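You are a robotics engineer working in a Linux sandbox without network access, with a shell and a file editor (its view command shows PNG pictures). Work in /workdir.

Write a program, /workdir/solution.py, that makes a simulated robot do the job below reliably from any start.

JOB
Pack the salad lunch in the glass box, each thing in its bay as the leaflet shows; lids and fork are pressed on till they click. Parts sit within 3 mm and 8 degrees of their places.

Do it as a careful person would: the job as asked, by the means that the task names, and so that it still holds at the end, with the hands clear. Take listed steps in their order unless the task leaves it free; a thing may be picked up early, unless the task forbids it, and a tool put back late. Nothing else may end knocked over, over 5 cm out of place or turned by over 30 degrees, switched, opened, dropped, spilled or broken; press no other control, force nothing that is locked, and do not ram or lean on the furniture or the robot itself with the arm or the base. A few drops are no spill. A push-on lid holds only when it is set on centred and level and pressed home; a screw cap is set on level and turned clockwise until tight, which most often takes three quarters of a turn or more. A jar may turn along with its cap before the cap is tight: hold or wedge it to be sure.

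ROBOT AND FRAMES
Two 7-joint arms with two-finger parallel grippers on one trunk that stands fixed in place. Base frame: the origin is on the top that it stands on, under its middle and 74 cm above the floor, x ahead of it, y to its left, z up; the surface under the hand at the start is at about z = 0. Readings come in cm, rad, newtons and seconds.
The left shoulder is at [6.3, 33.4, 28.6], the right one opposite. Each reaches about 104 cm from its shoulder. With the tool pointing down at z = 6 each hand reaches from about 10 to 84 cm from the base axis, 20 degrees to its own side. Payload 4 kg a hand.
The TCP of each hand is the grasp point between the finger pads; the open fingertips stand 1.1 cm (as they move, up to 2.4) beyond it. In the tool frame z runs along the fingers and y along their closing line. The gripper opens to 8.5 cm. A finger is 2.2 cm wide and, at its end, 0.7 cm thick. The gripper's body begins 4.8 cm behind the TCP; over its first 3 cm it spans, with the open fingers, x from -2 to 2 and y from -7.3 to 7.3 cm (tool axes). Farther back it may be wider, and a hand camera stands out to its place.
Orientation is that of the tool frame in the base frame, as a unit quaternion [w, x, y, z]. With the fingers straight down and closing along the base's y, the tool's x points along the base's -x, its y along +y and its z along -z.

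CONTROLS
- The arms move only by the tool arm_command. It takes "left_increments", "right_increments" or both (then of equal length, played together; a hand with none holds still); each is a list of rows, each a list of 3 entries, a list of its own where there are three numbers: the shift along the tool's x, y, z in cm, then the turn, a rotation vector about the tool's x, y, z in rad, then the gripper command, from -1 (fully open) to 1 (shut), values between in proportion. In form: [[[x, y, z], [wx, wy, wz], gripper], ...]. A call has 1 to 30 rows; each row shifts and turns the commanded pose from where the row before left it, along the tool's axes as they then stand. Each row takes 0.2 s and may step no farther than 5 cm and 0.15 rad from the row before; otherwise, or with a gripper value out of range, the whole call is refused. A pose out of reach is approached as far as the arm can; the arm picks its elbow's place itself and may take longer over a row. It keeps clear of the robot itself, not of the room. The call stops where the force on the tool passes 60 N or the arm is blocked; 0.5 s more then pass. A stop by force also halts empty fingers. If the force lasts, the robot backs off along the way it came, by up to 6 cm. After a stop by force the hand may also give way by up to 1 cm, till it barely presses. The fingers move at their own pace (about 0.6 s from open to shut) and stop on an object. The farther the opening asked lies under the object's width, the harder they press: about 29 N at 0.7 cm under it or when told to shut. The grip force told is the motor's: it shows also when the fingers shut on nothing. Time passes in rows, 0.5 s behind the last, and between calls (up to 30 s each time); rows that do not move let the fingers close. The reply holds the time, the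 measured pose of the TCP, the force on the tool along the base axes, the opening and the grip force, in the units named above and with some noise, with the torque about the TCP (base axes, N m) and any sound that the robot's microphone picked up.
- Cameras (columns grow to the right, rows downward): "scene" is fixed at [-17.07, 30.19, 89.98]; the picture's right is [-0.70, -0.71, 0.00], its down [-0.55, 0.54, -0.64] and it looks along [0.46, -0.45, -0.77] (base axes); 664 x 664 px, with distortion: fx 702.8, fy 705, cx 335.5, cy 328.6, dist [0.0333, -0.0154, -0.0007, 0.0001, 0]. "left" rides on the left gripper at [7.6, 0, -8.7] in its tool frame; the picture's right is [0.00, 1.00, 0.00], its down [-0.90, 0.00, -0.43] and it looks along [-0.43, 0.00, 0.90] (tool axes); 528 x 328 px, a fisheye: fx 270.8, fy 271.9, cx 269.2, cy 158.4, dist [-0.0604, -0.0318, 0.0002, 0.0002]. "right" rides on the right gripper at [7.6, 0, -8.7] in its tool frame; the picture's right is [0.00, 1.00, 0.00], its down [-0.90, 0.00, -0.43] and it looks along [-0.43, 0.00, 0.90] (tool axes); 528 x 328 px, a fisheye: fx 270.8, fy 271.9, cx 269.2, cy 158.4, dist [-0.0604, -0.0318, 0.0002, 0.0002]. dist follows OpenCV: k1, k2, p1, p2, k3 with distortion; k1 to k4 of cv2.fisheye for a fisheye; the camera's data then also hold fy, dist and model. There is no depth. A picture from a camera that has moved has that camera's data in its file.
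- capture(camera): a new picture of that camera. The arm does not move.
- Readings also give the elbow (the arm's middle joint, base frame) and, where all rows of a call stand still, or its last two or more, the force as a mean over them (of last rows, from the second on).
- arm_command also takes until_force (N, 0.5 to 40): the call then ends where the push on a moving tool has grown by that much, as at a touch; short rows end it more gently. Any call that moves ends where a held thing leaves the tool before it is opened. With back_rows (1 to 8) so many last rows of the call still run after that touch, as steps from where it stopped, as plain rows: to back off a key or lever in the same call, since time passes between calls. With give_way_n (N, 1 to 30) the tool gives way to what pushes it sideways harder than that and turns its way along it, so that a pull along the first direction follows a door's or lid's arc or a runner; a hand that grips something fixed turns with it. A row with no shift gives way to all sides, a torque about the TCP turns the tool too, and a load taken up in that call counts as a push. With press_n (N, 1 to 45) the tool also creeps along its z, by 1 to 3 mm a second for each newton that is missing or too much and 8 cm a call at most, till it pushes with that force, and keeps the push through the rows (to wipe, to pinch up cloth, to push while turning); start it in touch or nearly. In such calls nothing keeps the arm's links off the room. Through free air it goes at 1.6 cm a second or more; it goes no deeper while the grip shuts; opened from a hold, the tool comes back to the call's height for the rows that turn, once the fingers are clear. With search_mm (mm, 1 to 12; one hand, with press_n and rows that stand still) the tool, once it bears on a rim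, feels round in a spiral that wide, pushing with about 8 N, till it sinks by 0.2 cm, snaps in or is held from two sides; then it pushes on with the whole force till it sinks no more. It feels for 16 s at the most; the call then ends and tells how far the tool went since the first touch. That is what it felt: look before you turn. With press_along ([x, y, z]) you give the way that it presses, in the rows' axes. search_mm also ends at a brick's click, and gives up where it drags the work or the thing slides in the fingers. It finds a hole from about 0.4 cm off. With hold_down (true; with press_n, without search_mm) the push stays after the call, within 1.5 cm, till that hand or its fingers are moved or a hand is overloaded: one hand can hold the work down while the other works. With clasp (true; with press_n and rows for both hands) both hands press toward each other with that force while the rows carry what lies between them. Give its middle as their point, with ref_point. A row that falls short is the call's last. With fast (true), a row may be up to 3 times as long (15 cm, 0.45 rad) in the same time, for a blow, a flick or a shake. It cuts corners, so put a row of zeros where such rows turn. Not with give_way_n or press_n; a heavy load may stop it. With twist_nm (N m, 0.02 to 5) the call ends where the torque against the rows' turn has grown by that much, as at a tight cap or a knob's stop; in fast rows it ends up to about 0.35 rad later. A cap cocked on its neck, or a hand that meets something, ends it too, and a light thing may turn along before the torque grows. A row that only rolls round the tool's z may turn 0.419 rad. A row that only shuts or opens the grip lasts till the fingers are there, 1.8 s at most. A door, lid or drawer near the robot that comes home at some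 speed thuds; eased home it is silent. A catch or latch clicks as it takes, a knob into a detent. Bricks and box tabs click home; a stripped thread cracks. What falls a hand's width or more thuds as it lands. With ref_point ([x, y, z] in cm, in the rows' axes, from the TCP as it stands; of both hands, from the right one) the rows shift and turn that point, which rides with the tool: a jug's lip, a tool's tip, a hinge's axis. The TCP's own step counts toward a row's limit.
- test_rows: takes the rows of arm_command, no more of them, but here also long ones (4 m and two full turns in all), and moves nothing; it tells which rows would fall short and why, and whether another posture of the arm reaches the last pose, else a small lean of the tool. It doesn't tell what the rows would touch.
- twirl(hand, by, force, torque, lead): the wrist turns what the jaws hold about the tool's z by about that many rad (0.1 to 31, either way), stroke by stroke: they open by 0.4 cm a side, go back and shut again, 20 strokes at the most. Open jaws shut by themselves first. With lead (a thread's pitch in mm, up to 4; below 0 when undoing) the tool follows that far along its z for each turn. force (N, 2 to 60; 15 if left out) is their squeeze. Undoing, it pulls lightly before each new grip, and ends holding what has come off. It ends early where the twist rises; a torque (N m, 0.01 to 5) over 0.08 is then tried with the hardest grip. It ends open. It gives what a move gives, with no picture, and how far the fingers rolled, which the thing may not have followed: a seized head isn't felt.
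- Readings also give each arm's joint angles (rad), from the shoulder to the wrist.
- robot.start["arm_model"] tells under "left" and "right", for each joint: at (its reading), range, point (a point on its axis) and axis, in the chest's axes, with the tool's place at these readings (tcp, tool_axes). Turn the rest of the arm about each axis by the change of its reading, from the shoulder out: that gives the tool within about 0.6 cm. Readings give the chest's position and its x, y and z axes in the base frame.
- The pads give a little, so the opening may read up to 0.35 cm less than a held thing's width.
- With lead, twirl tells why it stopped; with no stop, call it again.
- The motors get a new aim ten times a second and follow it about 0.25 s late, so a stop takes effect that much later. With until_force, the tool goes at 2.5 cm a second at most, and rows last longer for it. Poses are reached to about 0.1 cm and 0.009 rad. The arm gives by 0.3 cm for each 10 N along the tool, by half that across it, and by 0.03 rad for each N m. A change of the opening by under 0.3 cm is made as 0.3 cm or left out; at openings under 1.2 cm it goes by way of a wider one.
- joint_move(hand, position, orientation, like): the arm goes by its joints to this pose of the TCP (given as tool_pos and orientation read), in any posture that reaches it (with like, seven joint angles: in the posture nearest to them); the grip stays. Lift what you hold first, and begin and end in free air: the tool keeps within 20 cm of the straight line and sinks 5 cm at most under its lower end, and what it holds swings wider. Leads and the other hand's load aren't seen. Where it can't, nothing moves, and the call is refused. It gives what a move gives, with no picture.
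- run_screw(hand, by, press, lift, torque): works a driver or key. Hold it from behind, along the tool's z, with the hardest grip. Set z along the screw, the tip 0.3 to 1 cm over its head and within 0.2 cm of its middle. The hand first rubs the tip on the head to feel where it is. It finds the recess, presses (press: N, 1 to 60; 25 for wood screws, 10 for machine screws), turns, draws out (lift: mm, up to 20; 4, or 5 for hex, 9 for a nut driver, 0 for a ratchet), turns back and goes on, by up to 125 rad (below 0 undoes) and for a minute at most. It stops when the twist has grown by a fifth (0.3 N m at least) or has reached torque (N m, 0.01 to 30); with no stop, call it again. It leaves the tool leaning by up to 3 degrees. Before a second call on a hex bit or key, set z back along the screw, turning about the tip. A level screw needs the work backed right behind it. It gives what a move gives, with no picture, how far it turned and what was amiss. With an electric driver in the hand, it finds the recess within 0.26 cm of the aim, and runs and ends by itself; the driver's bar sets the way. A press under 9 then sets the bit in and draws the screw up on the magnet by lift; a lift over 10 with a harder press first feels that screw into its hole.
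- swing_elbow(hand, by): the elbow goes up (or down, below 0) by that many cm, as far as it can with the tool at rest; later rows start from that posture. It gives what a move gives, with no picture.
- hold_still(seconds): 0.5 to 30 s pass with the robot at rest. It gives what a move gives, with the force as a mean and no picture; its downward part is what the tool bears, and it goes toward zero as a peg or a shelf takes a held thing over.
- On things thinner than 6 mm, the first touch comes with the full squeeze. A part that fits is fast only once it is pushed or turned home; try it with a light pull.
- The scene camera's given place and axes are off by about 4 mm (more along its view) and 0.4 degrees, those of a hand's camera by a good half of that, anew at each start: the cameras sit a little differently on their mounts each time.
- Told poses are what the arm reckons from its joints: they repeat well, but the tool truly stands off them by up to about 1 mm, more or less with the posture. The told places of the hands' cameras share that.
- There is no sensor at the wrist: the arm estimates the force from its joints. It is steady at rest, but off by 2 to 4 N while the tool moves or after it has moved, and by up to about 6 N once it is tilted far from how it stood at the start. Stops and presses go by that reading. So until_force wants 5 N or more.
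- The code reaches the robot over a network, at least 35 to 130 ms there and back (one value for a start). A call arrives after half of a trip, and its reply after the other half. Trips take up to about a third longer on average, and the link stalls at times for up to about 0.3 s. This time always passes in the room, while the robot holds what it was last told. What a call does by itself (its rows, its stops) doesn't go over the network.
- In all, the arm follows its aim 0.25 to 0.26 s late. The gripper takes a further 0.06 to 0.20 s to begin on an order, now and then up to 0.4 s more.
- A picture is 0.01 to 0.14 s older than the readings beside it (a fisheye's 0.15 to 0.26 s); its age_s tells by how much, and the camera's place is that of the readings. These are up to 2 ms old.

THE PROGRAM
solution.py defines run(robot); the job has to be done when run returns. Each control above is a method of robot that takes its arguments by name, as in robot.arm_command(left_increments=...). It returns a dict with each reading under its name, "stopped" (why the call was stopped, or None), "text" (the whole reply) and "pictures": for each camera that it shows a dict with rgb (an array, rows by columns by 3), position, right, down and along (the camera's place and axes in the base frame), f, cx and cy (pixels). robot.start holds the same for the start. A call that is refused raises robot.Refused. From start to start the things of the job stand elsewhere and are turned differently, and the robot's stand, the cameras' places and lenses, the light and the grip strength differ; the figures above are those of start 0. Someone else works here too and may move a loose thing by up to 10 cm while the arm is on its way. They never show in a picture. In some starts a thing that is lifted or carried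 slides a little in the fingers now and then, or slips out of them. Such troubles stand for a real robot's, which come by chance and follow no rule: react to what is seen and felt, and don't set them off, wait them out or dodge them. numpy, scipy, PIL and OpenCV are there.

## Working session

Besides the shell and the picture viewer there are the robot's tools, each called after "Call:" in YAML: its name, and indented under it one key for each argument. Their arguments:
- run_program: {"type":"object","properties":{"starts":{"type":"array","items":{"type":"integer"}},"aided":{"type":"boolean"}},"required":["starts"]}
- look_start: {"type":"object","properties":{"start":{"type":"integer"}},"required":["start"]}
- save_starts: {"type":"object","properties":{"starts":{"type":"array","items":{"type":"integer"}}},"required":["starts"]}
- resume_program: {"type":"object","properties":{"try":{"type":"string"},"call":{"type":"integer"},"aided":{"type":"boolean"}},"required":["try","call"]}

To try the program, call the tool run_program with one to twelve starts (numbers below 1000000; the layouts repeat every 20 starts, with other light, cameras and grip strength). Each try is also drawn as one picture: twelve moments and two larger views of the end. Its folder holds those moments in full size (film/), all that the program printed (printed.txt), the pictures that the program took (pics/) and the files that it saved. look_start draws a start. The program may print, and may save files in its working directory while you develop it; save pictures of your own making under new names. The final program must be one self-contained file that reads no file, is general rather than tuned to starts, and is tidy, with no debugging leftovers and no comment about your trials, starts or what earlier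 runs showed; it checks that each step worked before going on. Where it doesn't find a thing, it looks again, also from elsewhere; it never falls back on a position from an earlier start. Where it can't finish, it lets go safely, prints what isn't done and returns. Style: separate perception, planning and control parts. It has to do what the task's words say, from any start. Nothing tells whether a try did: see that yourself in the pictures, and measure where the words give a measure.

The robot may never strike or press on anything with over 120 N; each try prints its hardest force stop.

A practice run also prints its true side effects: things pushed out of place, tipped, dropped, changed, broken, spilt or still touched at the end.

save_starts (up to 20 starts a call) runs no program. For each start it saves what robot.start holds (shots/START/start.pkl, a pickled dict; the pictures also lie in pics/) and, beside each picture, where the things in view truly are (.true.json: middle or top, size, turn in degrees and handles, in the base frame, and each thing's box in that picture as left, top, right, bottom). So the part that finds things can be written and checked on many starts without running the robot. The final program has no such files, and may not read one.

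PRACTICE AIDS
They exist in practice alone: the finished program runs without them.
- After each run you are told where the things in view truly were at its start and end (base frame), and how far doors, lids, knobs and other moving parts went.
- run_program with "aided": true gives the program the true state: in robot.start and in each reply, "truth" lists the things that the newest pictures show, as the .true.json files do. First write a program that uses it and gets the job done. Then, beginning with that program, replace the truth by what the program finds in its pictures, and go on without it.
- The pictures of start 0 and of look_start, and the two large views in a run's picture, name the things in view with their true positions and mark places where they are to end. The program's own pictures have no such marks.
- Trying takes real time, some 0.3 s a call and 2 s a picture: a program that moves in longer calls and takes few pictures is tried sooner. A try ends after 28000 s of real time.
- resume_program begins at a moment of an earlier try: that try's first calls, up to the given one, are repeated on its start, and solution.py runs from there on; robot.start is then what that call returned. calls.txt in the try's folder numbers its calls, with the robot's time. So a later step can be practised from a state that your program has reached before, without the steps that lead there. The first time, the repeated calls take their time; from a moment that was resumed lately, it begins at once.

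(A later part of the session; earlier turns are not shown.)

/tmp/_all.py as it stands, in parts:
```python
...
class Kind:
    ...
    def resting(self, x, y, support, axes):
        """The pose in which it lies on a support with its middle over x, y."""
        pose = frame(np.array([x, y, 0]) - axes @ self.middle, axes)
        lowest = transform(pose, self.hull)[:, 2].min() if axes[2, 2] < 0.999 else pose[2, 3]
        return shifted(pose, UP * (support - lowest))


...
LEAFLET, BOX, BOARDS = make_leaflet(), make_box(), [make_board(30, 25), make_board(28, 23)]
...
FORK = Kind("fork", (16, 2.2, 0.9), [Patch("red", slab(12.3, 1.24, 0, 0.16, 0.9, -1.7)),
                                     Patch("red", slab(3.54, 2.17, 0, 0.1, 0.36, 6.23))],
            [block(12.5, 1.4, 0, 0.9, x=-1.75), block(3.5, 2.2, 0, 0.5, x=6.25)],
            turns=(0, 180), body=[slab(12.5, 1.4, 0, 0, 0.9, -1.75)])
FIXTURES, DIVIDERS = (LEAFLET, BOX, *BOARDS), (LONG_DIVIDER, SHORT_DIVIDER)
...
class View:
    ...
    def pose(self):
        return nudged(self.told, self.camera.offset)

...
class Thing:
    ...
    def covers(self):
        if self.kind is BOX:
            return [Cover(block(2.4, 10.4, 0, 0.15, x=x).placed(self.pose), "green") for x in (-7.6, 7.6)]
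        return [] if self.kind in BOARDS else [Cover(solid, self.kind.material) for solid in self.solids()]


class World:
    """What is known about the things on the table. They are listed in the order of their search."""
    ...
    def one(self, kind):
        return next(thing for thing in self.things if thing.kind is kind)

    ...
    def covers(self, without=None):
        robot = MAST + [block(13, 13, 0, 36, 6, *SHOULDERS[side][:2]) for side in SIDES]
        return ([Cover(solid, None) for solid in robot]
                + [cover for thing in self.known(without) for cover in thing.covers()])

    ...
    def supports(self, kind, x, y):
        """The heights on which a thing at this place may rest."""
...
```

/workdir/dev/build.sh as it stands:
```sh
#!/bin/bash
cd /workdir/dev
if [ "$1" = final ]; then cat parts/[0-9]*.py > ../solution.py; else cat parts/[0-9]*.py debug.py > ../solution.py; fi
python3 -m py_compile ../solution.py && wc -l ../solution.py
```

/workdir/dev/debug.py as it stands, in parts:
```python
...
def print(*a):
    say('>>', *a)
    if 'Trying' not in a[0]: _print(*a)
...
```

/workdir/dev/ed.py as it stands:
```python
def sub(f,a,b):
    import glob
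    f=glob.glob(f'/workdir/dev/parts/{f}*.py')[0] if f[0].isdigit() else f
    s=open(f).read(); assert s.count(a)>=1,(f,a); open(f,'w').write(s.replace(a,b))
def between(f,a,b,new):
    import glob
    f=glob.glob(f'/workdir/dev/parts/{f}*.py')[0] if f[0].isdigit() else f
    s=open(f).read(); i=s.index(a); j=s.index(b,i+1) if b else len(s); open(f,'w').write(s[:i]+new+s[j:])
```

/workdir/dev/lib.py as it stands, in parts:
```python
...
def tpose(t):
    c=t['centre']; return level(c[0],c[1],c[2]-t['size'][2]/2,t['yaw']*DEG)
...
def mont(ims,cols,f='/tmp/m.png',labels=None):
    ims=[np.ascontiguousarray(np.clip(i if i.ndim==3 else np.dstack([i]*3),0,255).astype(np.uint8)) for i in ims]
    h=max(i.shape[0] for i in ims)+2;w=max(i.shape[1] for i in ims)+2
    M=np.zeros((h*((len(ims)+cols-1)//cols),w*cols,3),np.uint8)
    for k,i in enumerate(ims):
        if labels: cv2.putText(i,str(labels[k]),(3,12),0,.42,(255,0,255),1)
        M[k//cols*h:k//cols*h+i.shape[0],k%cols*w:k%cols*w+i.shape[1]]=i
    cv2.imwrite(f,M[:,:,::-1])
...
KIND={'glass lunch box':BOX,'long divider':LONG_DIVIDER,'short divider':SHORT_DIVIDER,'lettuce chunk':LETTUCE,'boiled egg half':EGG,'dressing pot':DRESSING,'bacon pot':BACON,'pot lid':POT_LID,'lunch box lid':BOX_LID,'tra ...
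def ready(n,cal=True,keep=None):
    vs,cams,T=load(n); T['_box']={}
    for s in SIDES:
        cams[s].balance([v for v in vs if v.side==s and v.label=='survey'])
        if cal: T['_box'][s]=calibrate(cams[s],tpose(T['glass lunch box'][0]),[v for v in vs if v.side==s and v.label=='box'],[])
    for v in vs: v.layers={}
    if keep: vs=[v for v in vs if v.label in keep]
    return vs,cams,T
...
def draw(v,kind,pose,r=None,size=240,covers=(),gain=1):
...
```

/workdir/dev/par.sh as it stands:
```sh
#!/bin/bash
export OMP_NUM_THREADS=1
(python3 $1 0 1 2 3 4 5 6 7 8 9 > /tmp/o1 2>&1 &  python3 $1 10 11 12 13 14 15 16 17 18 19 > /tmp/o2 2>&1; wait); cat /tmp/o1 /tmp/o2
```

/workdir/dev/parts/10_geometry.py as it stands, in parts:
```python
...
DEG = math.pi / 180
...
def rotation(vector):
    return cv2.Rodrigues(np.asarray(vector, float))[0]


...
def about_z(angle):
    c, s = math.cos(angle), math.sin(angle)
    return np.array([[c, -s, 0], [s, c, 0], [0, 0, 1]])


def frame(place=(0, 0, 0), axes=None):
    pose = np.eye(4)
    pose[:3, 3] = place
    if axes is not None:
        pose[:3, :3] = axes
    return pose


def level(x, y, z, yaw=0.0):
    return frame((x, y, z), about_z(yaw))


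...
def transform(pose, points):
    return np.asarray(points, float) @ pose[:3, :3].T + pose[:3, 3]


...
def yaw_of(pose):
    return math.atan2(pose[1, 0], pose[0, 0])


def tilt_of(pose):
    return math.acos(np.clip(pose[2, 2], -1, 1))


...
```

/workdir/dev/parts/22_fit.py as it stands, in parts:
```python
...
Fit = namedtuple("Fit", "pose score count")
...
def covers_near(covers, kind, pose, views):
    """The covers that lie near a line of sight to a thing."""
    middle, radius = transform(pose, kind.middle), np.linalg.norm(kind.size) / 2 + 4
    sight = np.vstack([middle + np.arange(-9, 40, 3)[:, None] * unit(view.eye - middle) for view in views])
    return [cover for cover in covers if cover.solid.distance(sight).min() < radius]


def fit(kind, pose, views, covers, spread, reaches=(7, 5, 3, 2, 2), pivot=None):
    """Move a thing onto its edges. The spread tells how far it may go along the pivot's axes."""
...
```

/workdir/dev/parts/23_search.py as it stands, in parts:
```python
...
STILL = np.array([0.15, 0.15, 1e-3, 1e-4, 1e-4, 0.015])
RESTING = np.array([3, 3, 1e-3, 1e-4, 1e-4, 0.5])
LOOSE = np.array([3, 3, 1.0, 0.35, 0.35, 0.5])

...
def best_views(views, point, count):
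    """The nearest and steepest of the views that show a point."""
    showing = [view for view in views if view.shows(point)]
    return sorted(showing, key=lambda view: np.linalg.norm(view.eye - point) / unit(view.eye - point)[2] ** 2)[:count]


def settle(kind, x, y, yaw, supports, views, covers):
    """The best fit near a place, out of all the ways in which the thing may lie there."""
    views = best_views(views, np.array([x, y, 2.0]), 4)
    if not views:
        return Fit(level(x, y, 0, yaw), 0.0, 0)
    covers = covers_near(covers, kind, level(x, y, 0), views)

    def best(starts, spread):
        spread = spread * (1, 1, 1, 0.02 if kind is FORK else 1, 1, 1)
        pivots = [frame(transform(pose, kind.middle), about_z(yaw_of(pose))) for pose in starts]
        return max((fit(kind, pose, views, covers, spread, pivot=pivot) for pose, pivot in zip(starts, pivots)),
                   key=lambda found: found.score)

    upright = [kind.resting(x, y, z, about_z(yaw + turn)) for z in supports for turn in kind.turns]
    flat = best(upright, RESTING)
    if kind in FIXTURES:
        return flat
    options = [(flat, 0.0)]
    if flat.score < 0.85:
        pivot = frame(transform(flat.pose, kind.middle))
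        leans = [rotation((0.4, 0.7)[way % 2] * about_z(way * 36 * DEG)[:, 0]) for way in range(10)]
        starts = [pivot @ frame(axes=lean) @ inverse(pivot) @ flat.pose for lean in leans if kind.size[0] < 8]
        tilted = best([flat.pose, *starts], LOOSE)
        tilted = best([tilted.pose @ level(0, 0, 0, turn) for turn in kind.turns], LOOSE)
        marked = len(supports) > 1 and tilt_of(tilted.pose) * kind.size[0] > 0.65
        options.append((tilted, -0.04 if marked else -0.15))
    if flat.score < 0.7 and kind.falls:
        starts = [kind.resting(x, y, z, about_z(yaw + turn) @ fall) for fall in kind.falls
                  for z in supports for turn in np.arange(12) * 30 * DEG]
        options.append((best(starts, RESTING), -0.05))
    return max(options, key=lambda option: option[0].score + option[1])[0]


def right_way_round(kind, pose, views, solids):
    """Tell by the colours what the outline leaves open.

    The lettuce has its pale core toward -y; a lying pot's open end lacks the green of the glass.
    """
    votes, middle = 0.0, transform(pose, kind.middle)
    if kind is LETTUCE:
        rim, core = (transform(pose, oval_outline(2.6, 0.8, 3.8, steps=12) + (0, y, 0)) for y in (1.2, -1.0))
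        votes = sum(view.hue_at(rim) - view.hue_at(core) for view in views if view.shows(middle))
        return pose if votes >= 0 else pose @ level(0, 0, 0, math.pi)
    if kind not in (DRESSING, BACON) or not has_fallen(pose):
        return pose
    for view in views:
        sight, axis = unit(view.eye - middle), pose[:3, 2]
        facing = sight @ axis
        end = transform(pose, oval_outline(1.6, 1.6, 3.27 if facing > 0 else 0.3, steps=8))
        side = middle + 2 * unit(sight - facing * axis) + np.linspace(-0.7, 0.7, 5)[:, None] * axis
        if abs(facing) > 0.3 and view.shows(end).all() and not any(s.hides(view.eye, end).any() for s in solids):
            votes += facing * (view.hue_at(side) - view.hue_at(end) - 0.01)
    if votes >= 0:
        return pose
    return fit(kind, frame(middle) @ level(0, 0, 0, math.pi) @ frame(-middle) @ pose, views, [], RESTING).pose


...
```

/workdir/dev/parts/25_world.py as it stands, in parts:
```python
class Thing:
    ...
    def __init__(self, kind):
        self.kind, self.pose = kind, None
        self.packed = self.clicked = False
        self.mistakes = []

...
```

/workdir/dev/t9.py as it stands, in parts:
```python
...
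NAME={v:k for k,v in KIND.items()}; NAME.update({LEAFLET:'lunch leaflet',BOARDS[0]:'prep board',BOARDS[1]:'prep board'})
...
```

View /workdir/start0/pics/000_scene.png

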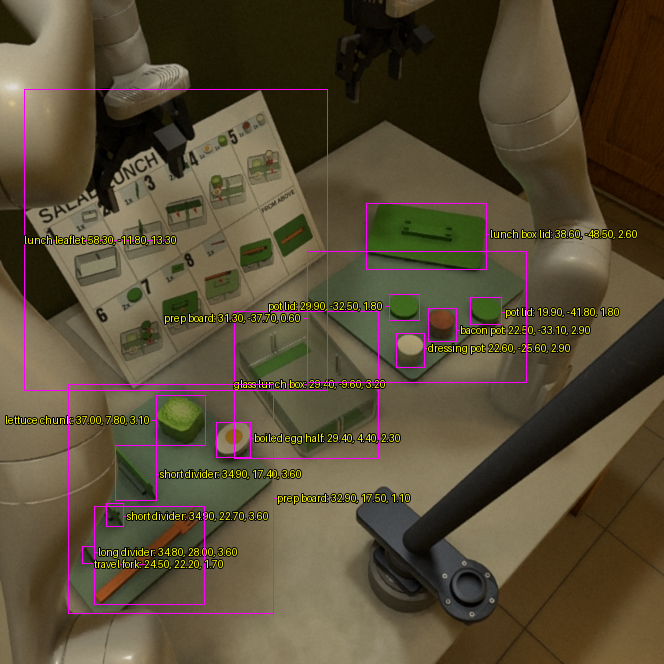

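```bash
cd /workdir/dev; cat > t13.py <<'E'
from t9 import *
for n,name in ((8,'lettuce chunk'),(17,'lettuce chunk'),(14,'dressing pot')):
    vs,cams,T=ready(n,True); W=World(); used=[]
    for th in W.things:
        ts=[t for t in T[NAME[th.kind]] if not any(t is u for u in used) and (th.kind not in BOARDS or t['size'][0]==th.kind.size[0])]
        t=ts[0]; used.append(t); th.t=t; th.pose=tpose(t)@frame((0,-2.3*(th.kind is LEAFLET),0))
        if th.kind in BOARDS: th.pose[2,3]=0
    V=[v for v in vs if v.label==name]; th=W.one(KIND[name]); print(n,name,th.t,len(V))
    x,y,_=th.middle; k=th.kind; cov=W.covers(th)
    f=settle(k,x,y,yaw_of(th.pose),W.supports(k,x,y),V,cov)
    print(W.supports(k,x,y),f.score,f.count,transform(f.pose,k.middle)-th.t['centre'],tilt_of(f.pose)/DEG,[(round(c.score,2),c.count) for c in [fit(k,f.pose,[v],cov,STILL,(2,)) for v in V]])
    globals().setdefault('ims',[]).extend(draw(v,k,f.pose,covers=cov,size=260) for v in V[:2])
mont(ims,6)
E
python3 t13.py; cat t9.py | head -20
```

```text
8 lettuce chunk {'name': 'lettuce chunk', 'centre': [44.5, 34.1, 2.8], 'size': [5.5, 5.0, 3.8], 'yaw': -20.0, 'tilt': 19, 'foot_top_z': [-0.1, 5.8]} 2
[0.0, 1.2] 0.6426163919963984 143 [-0.053  0.084 -0.093] 19.689541403878277 [(0.71, 72), (0.53, 72)]
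17 lettuce chunk {'name': 'lettuce chunk', 'centre': [44.9, 34.6, 2.8], 'size': [5.5, 5.0, 3.8], 'yaw': -1.0, 'tilt': 20, 'foot_top_z': [-0.1, 5.6]} 2
[0.0, 1.2] 0.378673234298618 155 [ 0.208 -0.442  1.249] 36.20145089589052 [(0.43, 77), (0.27, 78)]
14 dressing pot {'name': 'dressing pot', 'centre': [25.2, -4.9, 2.1], 'size': [4.3, 4.3, 3.4], 'yaw': 9.0, 'tilt': 86, 'foot_top_z': [-0.9, 5.2]} 2
[0.0, 1.2] 0.4032418805565008 186 [-0.133 -0.141 -0.4  ] 5.9366436963392506e-05 [(0.33, 93), (0.42, 93)]
from lib import *
NAME={v:k for k,v in KIND.items()}; NAME.update({LEAFLET:'lunch leaflet',BOARDS[0]:'prep board',BOARDS[1]:'prep board'})
def err(kind,pose,T):
    mid=transform(pose,kind.middle+([0,2.3,-.2] if kind is LEAFLET else 0))
    t=min([t for t in T[NAME[kind]] if kind not in BOARDS or t['size'][0]==kind.size[0]],key=lambda t:np.linalg.norm(mid-t['centre'])); e=np.linalg.norm((mid-t['centre'])[:2])
    dy=wrapped(yaw_of(pose)-t['yaw']*DEG,2*math.pi if kind is FORK else math.pi)/DEG*(kind.period>0); dt=tilt_of(pose)/DEG-t['tilt']
    return e,dy,dt
if __name__=='__main__':
  for n in map(int,sys.argv[1:]):
    vs,cams,T=ready(n,True); V=[v for v in vs if v.label in('survey','box')]
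    W=World(); out=[]; t0=time.time()
    for th in W.things:
        kind=th.kind; f=W.search(th,V)
        if f is None: out.append(f'**{kind.name} LOST'); continue
        e,dy,dt=err(kind,f.pose,T)
        bad=e>.6 or abs(dy)>10 or abs(dt)>10
        out.append(f"{'**'+kind.name if bad else ''}{f.score*100:.0f}"+(f' e{e:.1f} y{dy:.0f} t{dt:.0f}' if bad else ''))
    print(n,f'{time.time()-t0:.0f}s',' | '.join(out))
```

View /tmp/m.png

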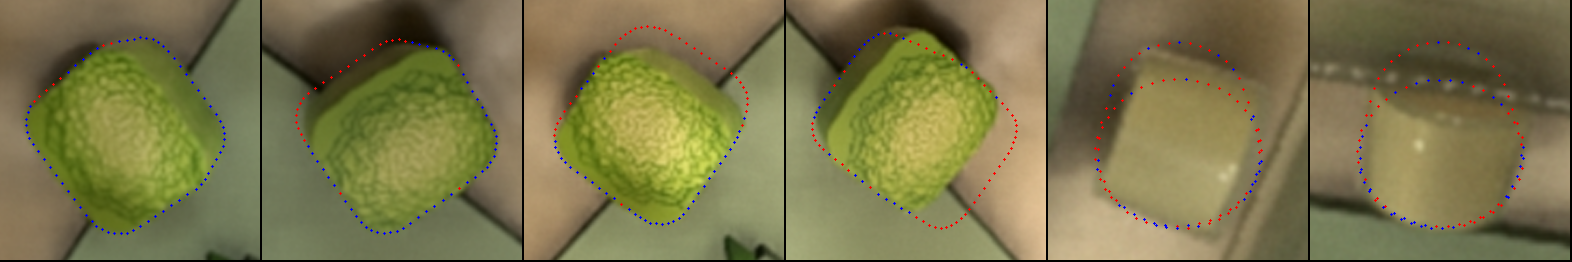

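```bash
cd /workdir/dev; cat ed.py; cat > t14.py <<'E'
from t9 import *
n,name=14,'dressing pot'
vs,cams,T=ready(n,True); W=World(); used=[]
for th in W.things:
    ts=[t for t in T[NAME[th.kind]] if not any(t is u for u in used) and (th.kind not in BOARDS or t['size'][0]==th.kind.size[0])]
    t=ts[0]; used.append(t); th.t=t; th.pose=tpose(t)@frame((0,-2.3*(th.kind is LEAFLET),0))
    if th.kind in BOARDS: th.pose[2,3]=0
V=[v for v in vs if v.label==name]; th=W.one(KIND[name]); x,y,_=th.middle; k=th.kind; cov=W.covers(th)
R=[]
for z in (0,1.2):
  for turn in range(0,360,30):
    p=k.resting(x,y,z,about_z(turn*DEG)@k.falls[0]); f=fit(k,p,V,cov,RESTING); R.append(f)
    print(z,turn,round(f.score,2),transform(f.pose,k.middle)-th.t['centre'],round(yaw_of(f.pose@frame(axes=k.falls[0].T))/DEG))
R.sort(key=lambda f:-f.score)
mont([draw(v,k,f.pose,covers=cov,size=260,gain=1.3) for f in R[:3] for v in V],6)
print(T['glass lunch box'])
E
python3 t14.py
```

```text
def sub(f,a,b):
    import glob
    f=glob.glob(f'/workdir/dev/parts/{f}*.py')[0] if f[0].isdigit() else f
    s=open(f).read(); assert s.count(a)>=1,(f,a); open(f,'w').write(s.replace(a,b))
def between(f,a,b,new):
    import glob
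    f=glob.glob(f'/workdir/dev/parts/{f}*.py')[0] if f[0].isdigit() else f
    s=open(f).read(); i=s.index(a); j=s.index(b,i+1) if b else len(s); open(f,'w').write(s[:i]+new+s[j:])
0 0 0.32 [-0.014  0.293 -0.074] 1
0 30 0.29 [-0.168 -0.098 -0.074] 26
0 60 0.3 [ 0.138 -0.231 -0.074] 61
0 90 0.45 [ 0.174 -0.283 -0.074] 88
0 120 0.26 [-0.096 -0.227 -0.074] 111
0 150 0.28 [ 0.087 -0.183 -0.074] 158
0 180 0.33 [ 0.04  -0.091 -0.074] 175
0 210 0.29 [ 0.242 -0.144 -0.074] -150
0 240 0.26 [ 0.083 -0.041 -0.074] -119
0 270 0.4 [ 0.047 -0.247 -0.074] -92
0 300 0.32 [ 0.047 -0.253 -0.074] -73
0 330 0.31 [-0.074 -0.106 -0.074] -23
1.2 0 0.32 [-0.239  0.144  1.126] -2
1.2 30 0.31 [-0.224 -0.042  1.126] 25
1.2 60 0.27 [0.003 0.117 1.126] 64
1.2 90 0.38 [-0.226  0.056  1.126] 88
1.2 120 0.22 [-0.251 -0.101  1.126] 115
1.2 150 0.27 [-0.086 -0.012  1.126] 158
1.2 180 0.36 [-0.335  0.19   1.126] 178
1.2 210 0.29 [-0.145 -0.049  1.126] -156
1.2 240 0.27 [-0.158  0.21   1.126] -107
1.2 270 0.36 [-0.167  0.108  1.126] -91
1.2 300 0.25 [-0.076  0.095  1.126] -73
1.2 330 0.3 [-0.218  0.017  1.126] -16
[{'name': 'glass lunch box', 'centre': [30.4, 4.5, 3.2], 'size': [20.0, 13.4, 6.3], 'yaw': 1.0, 'tilt': 0, 'foot_top_z': [0.0, 6.3]}]
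```

View /tmp/m.png

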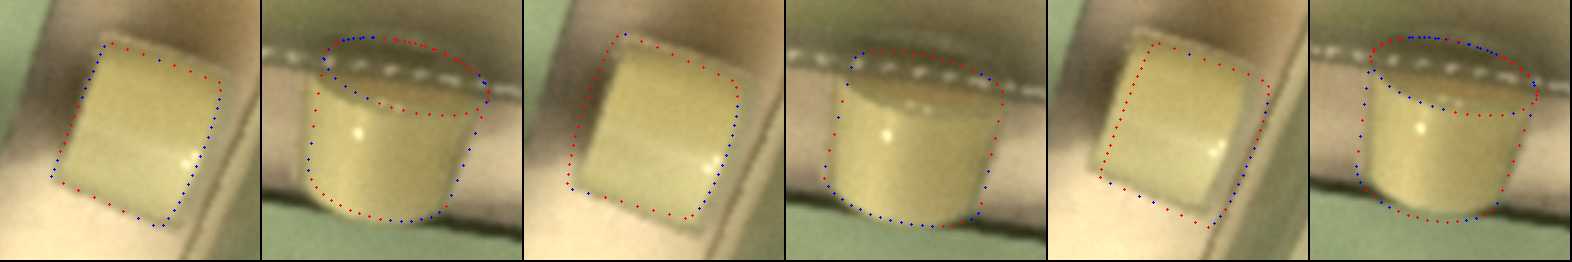

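```bash
cd /workdir/dev; python3 - <<'E'
from ed import *
between('23','def settle(','def right_way_round','''def settle(kind, x, y, yaw, supports, views, covers):
    """The best fit near a place, out of all the ways in which the thing may lie there."""
    views = best_views(views, np.array([x, y, 2.0]), 4)
    if not views:
        return Fit(level(x, y, 0, yaw), 0.0, 0)
    covers = covers_near(covers, kind, level(x, y, 0), views)

    def best(starts, spread):
        spread = spread * (1, 1, 1, 0.02 if kind is FORK else 1, 1, 1)
        for keep in (3, 1):
            fits = [fit(kind, pose, views, covers, spread,
                        pivot=frame(transform(pose, kind.middle), about_z(yaw_of(pose)))) for pose in starts]
            fits.sort(key=lambda found: -found.score)
            starts = [found.pose for found in fits[:keep]]
        return fits[0]

    flat = best([kind.resting(x, y, z, about_z(yaw + turn)) for z in supports for turn in kind.turns], RESTING)
    if kind in FIXTURES:
        return flat
    options = [(flat, 0.0)]
    if flat.score < 0.85:
        leans = [rotation((0.35, 0.7)[way % 2] * about_z(way * 36 * DEG)[:, 0]) for way in range(10)]
        starts = [kind.resting(x, y, min(supports), lean @ about_z(yaw + turn))
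                  for lean in leans for turn in kind.turns[:4] if kind.size[0] < 8]
        tilted = best([flat.pose, *starts], LOOSE)
        tilted = best([tilted.pose @ level(0, 0, 0, turn) for turn in kind.turns], LOOSE)
        marked = len(supports) > 1 and tilt_of(tilted.pose) * kind.size[0] > 0.65
        options.append((tilted, -0.04 if marked else -0.15))
    if flat.score < 0.7 and kind.falls:
        starts = [kind.resting(x, y, z, about_z(yaw + turn) @ fall) for fall in kind.falls
                  for z in supports for turn in np.arange(12) * 30 * DEG]
        options.append((best(starts, FALLEN), -0.05))
    return max(options, key=lambda option: option[0].score + option[1])[0]


''')
sub('23','LOOSE = np','FALLEN = np.array([3, 3, 0.05, 1e-4, 1e-4, 0.5])\nLOOSE = np')
sub('23','views, [], RESTING).pose','views, [], FALLEN).pose')
sub('25','self.kind, self.pose = kind, None','self.kind, self.pose, self.origin = kind, None, None')
E
time ./par.sh t11.py; ./build.sh
```

```text
0 
1 lettuce chunk[t20] [-0.   0.1 -0.2] y-0 t-2
2 bacon pot[t0] [ 0.1 -0.  -0.2] y0 t2 | lunch box lid[t5] [-0.  -0.1 -0. ] y-0 t0
3 
4 lettuce chunk[t15] [-0.1  0.  -0.1] y1 t-1 | dressing pot[t86] [ 0.  -0.3  0.1] y0 t-0 ax1.0 | bacon pot[t20] [ 0.  -0.2 -0.1] y0 t2
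5 
6 lettuce chunk[t19] [-0.2  0.  -0.2] y3 t-2 | pot lid[t24] [-0.  -0.1  0. ] y0 t0
7 boiled egg half[t41] [-0.1  0.1  0.1] y0 t-0
8 lettuce chunk[t19] [-0.   0.  -0.1] y-1 t1 | dressing pot[t21] [-0.1 -0.1 -0.1] y0 t0
9 lettuce chunk[t20] [ 0.  -0.2 -0.2] y1 t-2 | dressing pot[t27] [ 0.  -0.  -0.1] y0 t1 | pot lid[t27] [0.1 0.1 0. ] y-0 t0
10 
11 lettuce chunk[t17] [-0.   0.  -0.1] y0 t-0 | bacon pot[t86] [ 0.1 -0.1  0.1] y-0 t0 ax1.0
12 dressing pot[t23] [-0.1 -0.   0. ] y-0 t1
13 
14 dressing pot[t86] [ 0.1 -0.3  0.2] y0 t-0 ax1.0
15 
16 
17 lettuce chunk[t20] [-0.1  0.  -0.2] y-0 t-1 | lunch box lid[t4] [0.1 0.1 0. ] y-1 t0
18 lettuce chunk[t16] [-0.   0.  -0.2] y-1 t-2 | pot lid[t21] [ 0.  -0.   0.1] y-0 t1
19 boiled egg half[t12] [0.  0.  0.1] y0 t-0 | lunch box lid[t7] [-0.1  0.1  0.1] y0 t-1
1767 ../solution.py
real	0m30.167s
user	0m57.918s
sys	0m0.936s
```

Call:
run_program:
  starts: [0,1,2,3,4,5]
  aided: true

```text
start 0: the program ran to its end; ended at 1393 s after 669 calls; force stops 0; side effects: lunch fork is still touched; picture: runs/016_start0/film.png
truly, at the start (base frame, cm): glass lunch box middle [29.4, -9.6, 3.2], turned 170.0 degrees; long divider middle [34.8, 28.0, 3.6], turned 1.0 degrees; short divider middle [34.9, 22.7, 3.6], turned 1.0 degrees; short divider middle [34.9, 17.4, 3.6], turned 1.0 degrees; lettuce chunk middle [37.0, 7.8, 3.1], turned 16.0 degrees; boiled egg half middle [29.4, 4.4, 2.3], turned 101.0 degrees; dressing pot middle [22.6, -25.6, 2.9], turned -91.0 degrees; bacon pot middle [22.5, -33.1, 2.9], turned -91.0 degrees; pot lid middle [19.9, -41.8, 1.8], turned -26.0 degrees; pot lid middle [29.9, -32.5, 1.8], turned 86.0 degrees; lunch box lid middle [38.6, -48.5, 2.6], turned -147.0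 degrees; travel fork middle [24.5, 22.2, 1.7], turned -87.0 degrees; lunch leaflet middle [58.3, -11.8, 13.3], turned -89.0 degrees; prep board middle [31.3, -37.7, 0.6], turned -91.0 degrees; prep board middle [32.9, 17.5, 1.1], turned -89.0 degrees
truly, at the end (base frame, cm): glass lunch box middle [29.5, -9.6, 3.2], turned 170.0 degrees; long divider middle [29.4, -9.6, 3.1], turned 80.0 degrees; short divider middle [34.3, -10.5, 3.1], turned -11.0 degrees; short divider middle [24.7, -8.7, 3.1], turned -10.0 degrees; lettuce chunk middle [25.3, -5.7, 2.6], turned -10.0 degrees; boiled egg half middle [24.2, -12.0, 1.8], turned -11.0 degrees; pot lid middle [33.6, -13.6, 3.9], turned 149.0 degrees; pot lid middle [34.8, -7.5, 3.9], turned -61.0 degrees; lunch box lid middle [29.5, -9.6, 7.1], turned 170.0 degrees; travel fork middle [16.0, -62.9, 27.6], turned 110.0 degrees; prep board middle [31.3, -37.7, 0.6], turned -91.0 degrees
Giving up, since there is no place to leave the fork. Not packed: fork.

start 1: the program ran to its end; ended at 1080 s after 520 calls; force stops 0; side effects: none; picture: runs/016_start1/film.png
truly, at the start (base frame, cm): glass lunch box middle [28.2, -1.8, 3.2], turned -170.0 degrees; long divider middle [37.0, 38.9, 3.6], turned -8.0 degrees; short divider middle [36.2, 33.7, 3.6], turned -8.0 degrees; short divider middle [35.5, 28.4, 3.6], turned -8.0 degrees; lettuce chunk middle [44.8, 16.7, 2.8], turned -15.0 degrees; boiled egg half middle [23.1, 18.2, 2.3], turned -51.0 degrees; dressing pot middle [23.1, -16.0, 2.9], turned -90.0 degrees; bacon pot middle [23.1, -23.5, 2.9], turned -90.0 degrees; pot lid middle [13.6, -25.0, 0.6], turned 154.0 degrees; pot lid middle [24.2, -31.2, 1.8], turned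 83.0 degrees; lunch box lid middle [40.8, -33.8, 2.6], turned 27.0 degrees; travel fork middle [25.9, 34.7, 1.7], turned -96.0 degrees; lunch leaflet middle [60.5, 2.5, 13.3], turned -89.0 degrees; prep board middle [31.9, -28.0, 0.6], turned -90.0 degrees; prep board middle [33.5, 28.8, 1.1], turned -98.0 degrees
truly, at the end (base frame, cm): glass lunch box middle [28.2, -1.8, 3.2], turned -170.0 degrees; long divider middle [28.3, -1.8, 3.1], turned -80.0 degrees; short divider middle [23.5, -2.6, 3.1], turned 10.0 degrees; short divider middle [33.0, -1.0, 3.1], turned 10.0 degrees; lettuce chunk middle [33.4, -4.4, 2.6], turned -169.0 degrees; boiled egg half middle [32.4, 2.1, 1.8], turned -170.0 degrees; dressing pot middle [24.0, -5.8, 2.4], turned 163.0 degrees; bacon pot middle [22.9, 0.2, 2.4], turned 120.0 degrees; pot lid middle [13.6, -25.0, 0.6], turned 154.0 degrees; pot lid middle [24.2, -31.2, 1.8], turned 83.0 degrees; lunch box lid middle [40.8, -33.8, 2.6], turned 27.0 degrees; travel fork middle [25.9, 34.7, 1.7], turned -96.0 degrees
Giving up, since the bacon pot cannot be gripped where it is. Not packed: bacon pot, pot lid, pot lid, box lid, fork.

start 2: the program ran to its end; ended at 8 s after 1 calls; force stops 0; side effects: none; picture: runs/016_start2/film.png
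truly, at the start (base frame, cm): glass lunch box middle [28.9, 10.5, 3.2], turned -90.0 degrees; long divider middle [33.9, 49.1, 3.6], turned 2.0 degrees; short divider middle [34.1, 43.8, 3.6], turned 2.0 degrees; short divider middle [34.4, 38.5, 3.6], turned 2.0 degrees; lettuce chunk middle [39.4, 27.3, 3.1], turned 83.0 degrees; boiled egg half middle [29.1, 25.9, 2.3], turned -133.0 degrees; dressing pot middle [37.0, -3.7, 2.9], turned 81.0 degrees; bacon pot middle [26.9, -9.2, 2.9], turned -116.0 degrees; pot lid middle [8.4, -16.3, 0.6], turned 154.0 degrees; pot lid middle [28.9, -18.9, 1.8], turned -164.0 degrees; lunch box lid middle [42.9, -26.1, 2.4], turned 92.0 degrees; travel fork middle [23.8, 43.0, 1.7], turned -86.0 degrees; prep board middle [32.4, 38.5, 1.1], turned -88.0 degrees; lunch leaflet middle [59.0, 13.9, 13.3], turned -93.0 degrees; prep board middle [32.9, -18.0, 0.6], turned -93.0 degrees
truly, at the end (base frame, cm): glass lunch box middle [28.9, 10.5, 3.2], turned -90.0 degrees; long divider middle [33.9, 49.1, 3.6], turned 2.0 degrees; short divider middle [34.1, 43.8, 3.6], turned 2.0 degrees; short divider middle [34.4, 38.5, 3.6], turned 2.0 degrees; lettuce chunk middle [39.4, 27.3, 3.1], turned 83.0 degrees; boiled egg half middle [29.1, 25.9, 2.3], turned -133.0 degrees; dressing pot middle [37.0, -3.7, 2.9], turned 81.0 degrees; bacon pot middle [26.9, -9.2, 2.9], turned -116.0 degrees; pot lid middle [8.4, -16.3, 0.6], turned 154.0 degrees; pot lid middle [28.9, -18.9, 1.8], turned -164.0 degrees; lunch box lid middle [42.9, -26.1, 2.4], turned 92.0 degrees; travel fork middle [23.8, 43.0, 1.7], turned -86.0 degrees; prep board middle [32.4, 38.5, 1.1], turned -88.0 degrees; lunch leaflet middle [59.0, 13.9, 13.3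], turned -93.0 degrees
Giving up, since there is no clear way for the arm. Not packed: long divider, short divider, short divider, lettuce, egg, dressing pot, bacon pot, pot lid, pot lid, box lid, fork.
The left hand stays where it is, since there is no clear way for the arm.

start 3: the program ran to its end; ended at 1083 s after 584 calls; force stops 0; side effects: none; picture: runs/016_start3/film.png
truly, at the start (base frame, cm): glass lunch box middle [28.4, 4.7, 3.2], turned -162.0 degrees; long divider middle [30.6, 46.3, 3.6], turned -8.0 degrees; short divider middle [29.9, 41.0, 3.6], turned -8.0 degrees; short divider middle [29.2, 35.8, 3.6], turned -8.0 degrees; lettuce chunk middle [37.0, 26.7, 3.1], turned -44.0 degrees; boiled egg half middle [22.8, 23.4, 2.3], turned -3.0 degrees; dressing pot middle [18.1, -11.0, 2.9], turned -90.0 degrees; bacon pot middle [20.0, -26.6, 2.9], turned -1.0 degrees; pot lid middle [8.1, -23.4, 0.6], turned -155.0 degrees; pot lid middle [18.1, -34.6, 1.8], turned -90.0 degrees; lunch box lid middle [31.7, -23.0, 2.6], turned -90.0 degrees; travel fork middle [19.5, 42.0, 1.7], turned -95.0 degrees; lunch leaflet middle [54.4, 4.9, 13.3], turned -90.0 degrees; prep board middle [26.9, -23.0, 0.6], turned -90.0 degrees; prep board middle [27.3, 36.1, 1.1], turned -98.0 degrees
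truly, at the end (base frame, cm): glass lunch box middle [28.3, 4.8, 3.2], turned -163.0 degrees; long divider middle [28.3, 4.8, 3.1], turned -73.0 degrees; short divider middle [23.7, 3.3, 3.1], turned 17.0 degrees; short divider middle [33.0, 6.2, 3.1], turned 17.0 degrees; lettuce chunk middle [33.9, 3.1, 2.6], turned -162.0 degrees; boiled egg half middle [31.9, 9.2, 1.8], turned -163.0 degrees; dressing pot middle [24.5, 0.3, 2.4], turned 52.0 degrees; bacon pot middle [22.8, 5.9, 2.4], turned 131.0 degrees; pot lid middle [8.1, -23.4, 0.6], turned -155.0 degrees; pot lid middle [18.1, -34.6, 1.8], turned -90.0 degrees; lunch box lid middle [31.7, -23.0, 2.6], turned -90.0 degrees; travel fork middle [19.5, 42.0, 1.7], turned -95.0 degrees; prep board middle [27.3, 36.1, 1.1], turned -98.0 degrees
Giving up, since the bacon pot cannot be gripped where it is. Not packed: bacon pot, pot lid, pot lid, box lid, fork.

start 4: the program ran to its end; ended at 1273 s after 579 calls; force stops 0; side effects: none; picture: runs/016_start4/film.png
truly, at the start (base frame, cm): glass lunch box middle [23.2, 6.8, 3.2], turned -166.0 degrees; long divider middle [33.5, 44.1, 3.6], turned 9.0 degrees; short divider middle [34.3, 38.9, 3.6], turned 9.0 degrees; short divider middle [35.2, 33.7, 3.6], turned 9.0 degrees; lettuce chunk middle [43.7, 19.0, 2.6], turned -140.0 degrees; boiled egg half middle [38.8, 27.4, 2.3], turned 24.0 degrees; dressing pot middle [37.8, -4.0, 2.1], turned 25.0 degrees; bacon pot middle [25.2, -6.0, 2.3], turned -163.0 degrees; pot lid middle [8.6, -21.4, 0.6], turned -29.0 degrees; pot lid middle [23.1, -34.6, 1.8], turned -90.0 degrees; lunch box lid middle [38.7, -29.6, 2.6], turned 77.0 degrees; travel fork middle [24.1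, 36.8, 1.7], turned -78.0 degrees; prep board middle [31.9, -23.0, 0.6], turned -90.0 degrees; lunch leaflet middle [59.6, 7.0, 13.3], turned -87.0 degrees; prep board middle [33.2, 33.5, 1.1], turned -81.0 degrees
truly, at the end (base frame, cm): glass lunch box middle [23.2, 6.8, 3.2], turned -165.0 degrees; long divider middle [23.2, 6.7, 3.1], turned -75.0 degrees; short divider middle [18.5, 5.5, 3.1], turned -166.0 degrees; short divider middle [28.0, 8.0, 3.1], turned 14.0 degrees; lettuce chunk middle [28.6, 5.0, 2.6], turned -166.0 degrees; boiled egg half middle [27.1, 11.0, 1.8], turned -165.0 degrees; dressing pot middle [38.1, -4.0, 1.7], turned 163.0 degrees; bacon pot middle [25.2, -6.0, 2.3], turned -163.0 degrees; pot lid middle [8.6, -21.4, 0.6], turned -29.0 degrees; pot lid middle [23.1, -34.6, 1.8], turned -90.0 degrees; lunch box lid middle [38.7, -29.6, 2.6], turned 77.0 degrees; travel fork middle [24.1, 36.8, 1.7], turned -78.0 degrees; prep board middle [33.2, 33.5, 1.1], turned -81.0 degrees
Giving up, since it does not stay at its place. Not packed: dressing pot, bacon pot, pot lid, pot lid, box lid, fork.

start 5: the program ran to its end; ended at 756 s after 372 calls; force stops 0; side effects: none; picture: runs/016_start5/film.png
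truly, at the start (base frame, cm): glass lunch box middle [29.5, 5.1, 3.2], turned -180.0 degrees; long divider middle [31.7, 40.6, 3.6], turned -8.0 degrees; short divider middle [30.9, 35.4, 3.6], turned -8.0 degrees; short divider middle [30.2, 30.1, 3.6], turned -8.0 degrees; lettuce chunk middle [26.7, 24.7, 3.1], turned 179.0 degrees; boiled egg half middle [18.7, 21.4, 2.3], turned 98.0 degrees; dressing pot middle [18.1, -11.0, 2.9], turned -90.0 degrees; bacon pot middle [18.1, -18.5, 2.9], turned -90.0 degrees; pot lid middle [18.1, -26.4, 1.8], turned -90.0 degrees; pot lid middle [18.1, -34.6, 1.8], turned -90.0 degrees; lunch box lid middle [34.5, -31.0, 2.6], turned 12.0 degrees; travel fork middle [20.6, 36.5, 1.7], turned -96.0 degrees; lunch leaflet middle [54.0, 2.8, 13.3], turned -89.0 degrees; prep board middle [26.9, -23.0, 0.6], turned -90.0 degrees; prep board middle [28.2, 30.5, 1.1], turned -98.0 degrees
truly, at the end (base frame, cm): glass lunch box middle [29.6, 5.1, 3.2], turned -180.0 degrees; long divider middle [29.6, 5.1, 3.1], turned -89.0 degrees; short divider middle [24.8, 5.0, 3.1], turned 0.0 degrees; short divider middle [34.4, 5.1, 3.1], turned 1.0 degrees; lettuce chunk middle [34.5, 2.0, 2.6], turned -180.0 degrees; boiled egg half middle [18.7, 21.4, 2.3], turned 98.0 degrees; dressing pot middle [18.1, -11.0, 2.9], turned -90.0 degrees; bacon pot middle [18.1, -18.5, 2.9], turned -90.0 degrees; pot lid middle [18.1, -26.4, 1.8], turned -90.0 degrees; pot lid middle [18.1, -34.6, 1.8], turned -90.0 degrees; lunch box lid middle [34.5, -31.0, 2.6], turned 12.0 degrees; travel fork middle [20.6, 36.5, 1.7], turned -96.0 degrees
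Giving up, since the fingers met something beside the lettuce. Not packed: lettuce, egg, dressing pot, bacon pot, pot lid, pot lid, box lid, fork.
```

```bash
cd /workdir/runs; cut -c1-170 016_start0/log.txt | tail -42; echo; cut -c1-170 016_start1/log.txt | tail -32 | head -20
```

```text
#540   let go off [ 0.09 -0.23 -0.77] 4.91 28.4
#550 measure pot lid True [100, 101] (0.63, 50) [34.78 -7.45  3.9 ] err [-0.02  0.05 -0.  ] y0 t0/0
#557 measure pot lid True [102, 103] (0.85, 111) [ 19.93 -41.71   1.75] err [ 0.03  0.09 -0.05] y0 t0/0
#557 plan pot lid left final cost 0.7+0.0+0.8 lean 16/16 open 6.9/5.6 2.7s
#565   grip True 4.97 28.7 last look 104 (0.75, 81) err [ 0.02  0.05 -0.05] y0 t0/0
#571   held 105 0.66 55 slid (0.68, 56) moved [0.03 0.04 0.02] [-0. -0. -0.] err [ 0.05  0.01 -0.01] y0 t0/1
#571   follow glass box True [105] (0.44, 38) err [ 0.04  0.03 -0.05] y-0 t0/0
#574     touch [ 0.   -0.05  0.38] z 5.94
#578   ! arm_command heard: snap
#578   press True [ 33.42 -14.14   5.47]
#578   let go off [ 0.08 -0.18 -0.34] 4.97 29.3
#588 measure pot lid True [106, 107] (0.79, 72) [ 33.57 -13.6    3.9 ] err [-0.03 -0.   -0.  ] y0 t0/0
#596 measure box lid True [108, 109] (0.9, 200) [ 38.7  -48.41   2.55] err [ 0.1   0.09 -0.05] y-0 t0/0
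#596 plan box lid right final cost 0.0+0.1+0.0 lean 0/0 open 4.4/3.1 0.0s
#604   grip True 2.41 28.7 last look 110 (0.73, 50) err [ 0.11  0.05 -0.05] y-0 t0/0
#611   held 111 0.73 36 slid (0.74, 36) moved [ 0.07  0.07 -0.  ] [-0. -0.  0.] err [0.09 0.07 0.05] y-0 t0/0
#611   follow glass box True [111] (0.0, 0) err [-0.03  0.02 -0.05] y-0 t0/0
#614     touch [ 0.09 -0.    0.32] z 9.41
#616   ! arm_command heard: snap
#616   press True [29.53 -9.63  9.3 ]
#616   let go off [ 0.13  0.03 -0.04] 2.41 28.8
#626 measure box lid True [112, 113] (0.86, 200) [29.48 -9.49  7.15] err [0.08 0.11 0.05] y-0 t0/0
#633 measure fork True [114, 115] (0.62, 227) [24.48 22.4   1.65] err [ 0.08  0.2  -0.05] y-0 t0/0
#633 plan fork right final cost 0.3+0.0+0.4 lean 0/0 open 3.4/2.1 0.3s
#641   grip True 1.4 29.3 last look 116 (0.36, 138) err [ 0.08  0.2  -0.05] y-0 t0/0
#647   held 117 0.56 80 slid (0.56, 80) moved [-0.08  0.06 -0.88] [-0.  3.  0.] err [-0.14  0.09  0.84] y-0 t3/0
#647   follow box lid True [117] (0.63, 45) err [0.14 0.04 0.05] y-0 t0/0
#650     touch [ 0.02 -0.02  0.98] z 10.59
#651     touch [-0.01 -0.    1.  ] z 10.61
#654     touch [-0.02 -0.03  0.96] z 10.57
#655     touch [-0.02 -0.02  0.95] z 10.56
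#658     touch [0.08 0.01 1.1 ] z 10.71
#659     touch [-0.07 -0.04  1.09] z 10.70
#661     touch [0.15 0.01 0.68] z 11.24
#662     touch [0.15 0.03 0.7 ] z 11.26
#664     touch [-0.    0.13  0.15] z 10.71
#665     touch [-0.02  0.12  1.1 ] z 10.71
#666     touch [-0.02  0.13  1.09] z 10.70
#666   lower blocked at [-0.06 -0.04  0.84]
#667 >> Trying again, since the fork does not go into its place.
#667 >> Giving up, since there is no place to leave the fork. Not packed: fork.
#669 pictures 117 cpu 97

#410   held 82 0.68 121 slid (0.68, 121) moved [-0.56 -0.02  0.58] [ 0.  0. -0.] err [ 0.04  0.36 -0.6 ] y-0 t0/0
#410   follow glass box True [82] (0.6, 41) err [ 0.09 -0.07 -0.05] y-0 t0/0
#413   let go off [-0.03  0.03 -0.28] 4.32 41.5
#423 measure bacon pot True [83, 84] (0.61, 194) [22.99  0.05  2.4 ] err [-0.01 -0.05 -0.  ] y-0 t0/0
#423 plan bacon pot left final cost 0.3+0.8+0.2 lean 0/0 open 5.7/5.0 2.9s
#431   grip True 4.32 41.8 last look 85 (0.52, 94) err [ 0.07 -0.13 -0.  ] y-0 t0/0
#437   held 86 0.67 121 slid (0.67, 121) moved [-0.52 -0.03  0.56] [ 0.  0. -0.] err [ 0.03  0.33 -0.54] y-0 t0/0
#437   follow glass box True [86] (0.58, 46) err [ 0.11 -0.05 -0.05] y-0 t0/0
#440   let go off [-0.    0.06 -0.27] 4.32 42.0
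#450 measure bacon pot True [87, 88] (0.76, 191) [23.14  0.16  2.09] err [ 0.14 -0.04 -0.31] y0 t4/0
#450 plan bacon pot None 4.4s
#450 >> Trying again, since the bacon pot cannot be gripped where it is.
#457 measure bacon pot True [89, 90] (0.76, 192) [23.12  0.17  2.1 ] err [ 0.12 -0.03 -0.3 ] y-0 t4/0
#457 plan bacon pot None 4.4s
#457 >> Trying again, since the bacon pot cannot be gripped where it is.
#464 measure bacon pot True [91, 92] (0.76, 190) [23.13  0.19  2.08] err [ 0.13 -0.01 -0.32] y0 t5/0
#464 plan bacon pot None 4.3s
#464 >> Trying again, since the bacon pot cannot be gripped where it is.
#471 measure bacon pot True [93, 94] (0.62, 196) [22.97  0.11  2.4 ] err [-0.03 -0.09 -0.  ] y-0 t0/0
#471 plan bacon pot left final cost 0.3+0.8+0.2 lean 0/0 open 5.7/5.0 3.3s
```

```bash
cd /workdir/runs; cut -c1-150 016_start3/log.txt | grep -v follow | grep -A14 -m1 "measure bacon" ; echo; cut -c1-150 016_start4/log.txt | grep -v follow | grep -A22 -m1 "measure dressing"; echo;  cut -c1-150 016_start5/log.txt | grep -v follow | grep -A16 -m1 "measure lettuce"
```

```text
#505 measure bacon pot True [70, 71] (0.69, 194) [ 19.99 -26.57   2.9 ] err [-0.01  0.03 -0.  ] y-0 t0/0
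#505 plan bacon pot left final cost 0.3+0.0+0.4 lean 0/0 open 6.3/5.0 1.7s
#514   grip True 4.28 30.0 last look 72 (0.59, 132) err [-0.04  0.02 -0.  ] y-0 t0/0
#520   held 73 0.68 115 slid (0.68, 115) moved [-0.43  0.    0.57] [-0.  0. -0.] err [-0.11  0.41 -0.58] y-0 t1/0
#523   let go off [ 0.06  0.07 -0.26] 4.28 29.5
#533 measure bacon pot True [74, 75] (0.76, 189) [22.88  6.03  2.14] err [ 0.08  0.13 -0.26] y-0 t5/0
#533 plan bacon pot None 4.9s
#533 >> Trying again, since the bacon pot cannot be gripped where it is.
#540 measure bacon pot True [76, 77] (0.76, 188) [22.88  6.02  2.12] err [ 0.08  0.12 -0.28] y-0 t5/0
#540 plan bacon pot None 4.6s
#540 >> Trying again, since the bacon pot cannot be gripped where it is.
#547 measure bacon pot True [78, 79] (0.78, 189) [22.87  6.05  2.07] err [ 0.07  0.15 -0.33] y-0 t5/0
#547 plan bacon pot None 4.8s
#547 >> Trying again, since the bacon pot cannot be gripped where it is.
#554 measure bacon pot True [80, 81] (0.75, 188) [22.86  6.05  2.12] err [ 0.06  0.15 -0.28] y-0 t5/0

#295 measure dressing pot True [58, 59] (0.52, 138) [37.85 -4.3   2.11] err [ 0.05 -0.3   0.01] y0 t86/86
#295 measure dressing pot True [59] (0.55, 86) [37.71 -4.32  2.02] err [-0.09 -0.32 -0.08] y0 t86/86
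#301 measure dressing pot True [58, 59, 60, 61] (0.53, 231) [37.84 -4.    2.12] err [0.04 0.   0.02] y0 t86/86
#301 search glass box False [59, 60, 61]  err [ 0.03 -0.14 -0.05] y-0 t0/0
#328 search glass box True [67, 68, 69] [8.53 2.89 3.15] err [-14.67  -3.91  -0.05] y-0 t0/0
#328 plan dressing pot left stage [38. -4.  0.] t0 cost 1.3+0.4+0.0 lean 42/44 open 6.3/5.0 1.7s
#337   grip True 4.33 27.6 last look 70 (0.43, 59) err [0.12 0.11 0.02] y0 t86/86
#343   held 71 0.66 71 slid (0.66, 71) moved [-1.02 -0.    1.  ] [-1. 10.  5.] err [ 1.28  0.75 -0.22] y-0 t10/170
#346     touch [ 0.06 -0.    0.43] z 3.14
#346   let go off [ 0.05 -0.01  0.15] 4.28 27.4
#356 measure dressing pot False [72, 73] (0.38, 101) [38.  -4.   1.7] err [1.2 0.8 0. ] y-0 t0/180
#356 measure dressing pot True [73] (0.53, 107) [38.06 -4.52  4.05] err [1.26 0.28 2.35] y0 t37/180
#362 measure dressing pot True [72, 73, 74, 75] (0.52, 354) [36.99 -4.89  1.7 ] err [ 0.19 -0.09 -0.  ] y-0 t0/180
#362 plan dressing pot left stage [38. -4.  0.] t0 cost 0.0+0.0+0.0 lean 0/0 open 6.3/5.0 5.0s
#370   grip True 4.24 27.9 last look 76 (0.48, 132) err [-0.17  0.05 -0.  ] y-0 t0/180
#376   held 77 0.46 111 slid (0.53, 113) moved [-0.06  0.02  0.04] [-0. -0.  0.] err [-0.16 -0.1  -0.02] y-0 t0/180
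#379   let go off [ 0.02 -0.03 -0.04] 4.24 28.2
#389 measure dressing pot True [78, 79] (0.49, 192) [38.08 -3.94  1.7 ] err [-0.02  0.06  0.  ] y0 t0/180
#389 plan dressing pot left stage [38. -4.  0.] t0 cost 0.0+0.0+0.0 lean 0/0 open 6.3/5.0 4.7s
#397   grip True 4.24 28.0 last look 80 (0.43, 130) err [ 0.1  -0.01  0.  ] y0 t0/180
#403   held 81 0.47 111 slid (0.57, 112) moved [ 0.02 -0.01  0.06] [-0. -0. -0.] err [-0.01 -0.04 -0.03] y0 t0/180
#406   let go off [-0.01 -0.03 -0.08] 4.24 28.1
#416 measure dressing pot True [82, 83] (0.49, 192) [37.87 -4.13  1.7 ] err [-0.13 -0.13 -0.  ] y0 t0/180

#175 measure lettuce True [35, 36] (0.54, 156) [26.83 24.68  3.1 ] err [ 0.13 -0.02 -0.  ] y-2 t0/0
#175 plan lettuce right final cost 0.0+0.0+0.9 lean 0/0 open 7.5/6.2 0.2s
#183   grip True 5.45 7.3 last look 37 (0.48, 100) err [ 0.15 -0.05 -0.  ] y-1 t0/0
#189   held 38 0.5 69 slid (0.6, 67) moved [-0.11  0.1   0.1 ] [-0. -0.  0.] err [ 0.13 -0.08 -0.03] y-1 t0/0
#192   let go off [ 0.   -0.    0.12] 5.45 7.3
#202 measure lettuce True [39, 40] (0.49, 109) [34.54  2.4   2.6 ] err [ 0.24  0.4  -0.  ] y91 t0/0
#202 plan lettuce right stage [32.  20.   1.2] t0 cost 0.3+1.2+0.0 lean 0/0 open 5.5/5.7 0.7s
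#209     touch [0.03 0.01 1.57] z 6.40
#210     touch [0.03 0.02 1.55] z 6.38
#210 >> Trying again, since the fingers met something beside the lettuce.
#218 measure lettuce True [42, 43] (0.49, 108) [34.55  2.42  2.6 ] err [ 0.25  0.32 -0.  ] y91 t0/0
#218 plan lettuce right stage [32.  20.   1.2] t0 cost 0.3+1.3+0.0 lean 0/0 open 5.5/5.7 0.6s
#225     touch [0.01 0.01 1.57] z 6.40
#226     touch [0.02 0.01 1.56] z 6.39
#226 >> Trying again, since the fingers met something beside the lettuce.
#234 measure lettuce True [45, 46] (0.44, 152) [34.31  2.17  2.6 ] err [ 0.01  0.07 -0.  ] y1 t0/0
#234 plan lettuce right final cost 0.3+1.7+0.9 lean 0/0 open 6.0/6.2 0.5s
```

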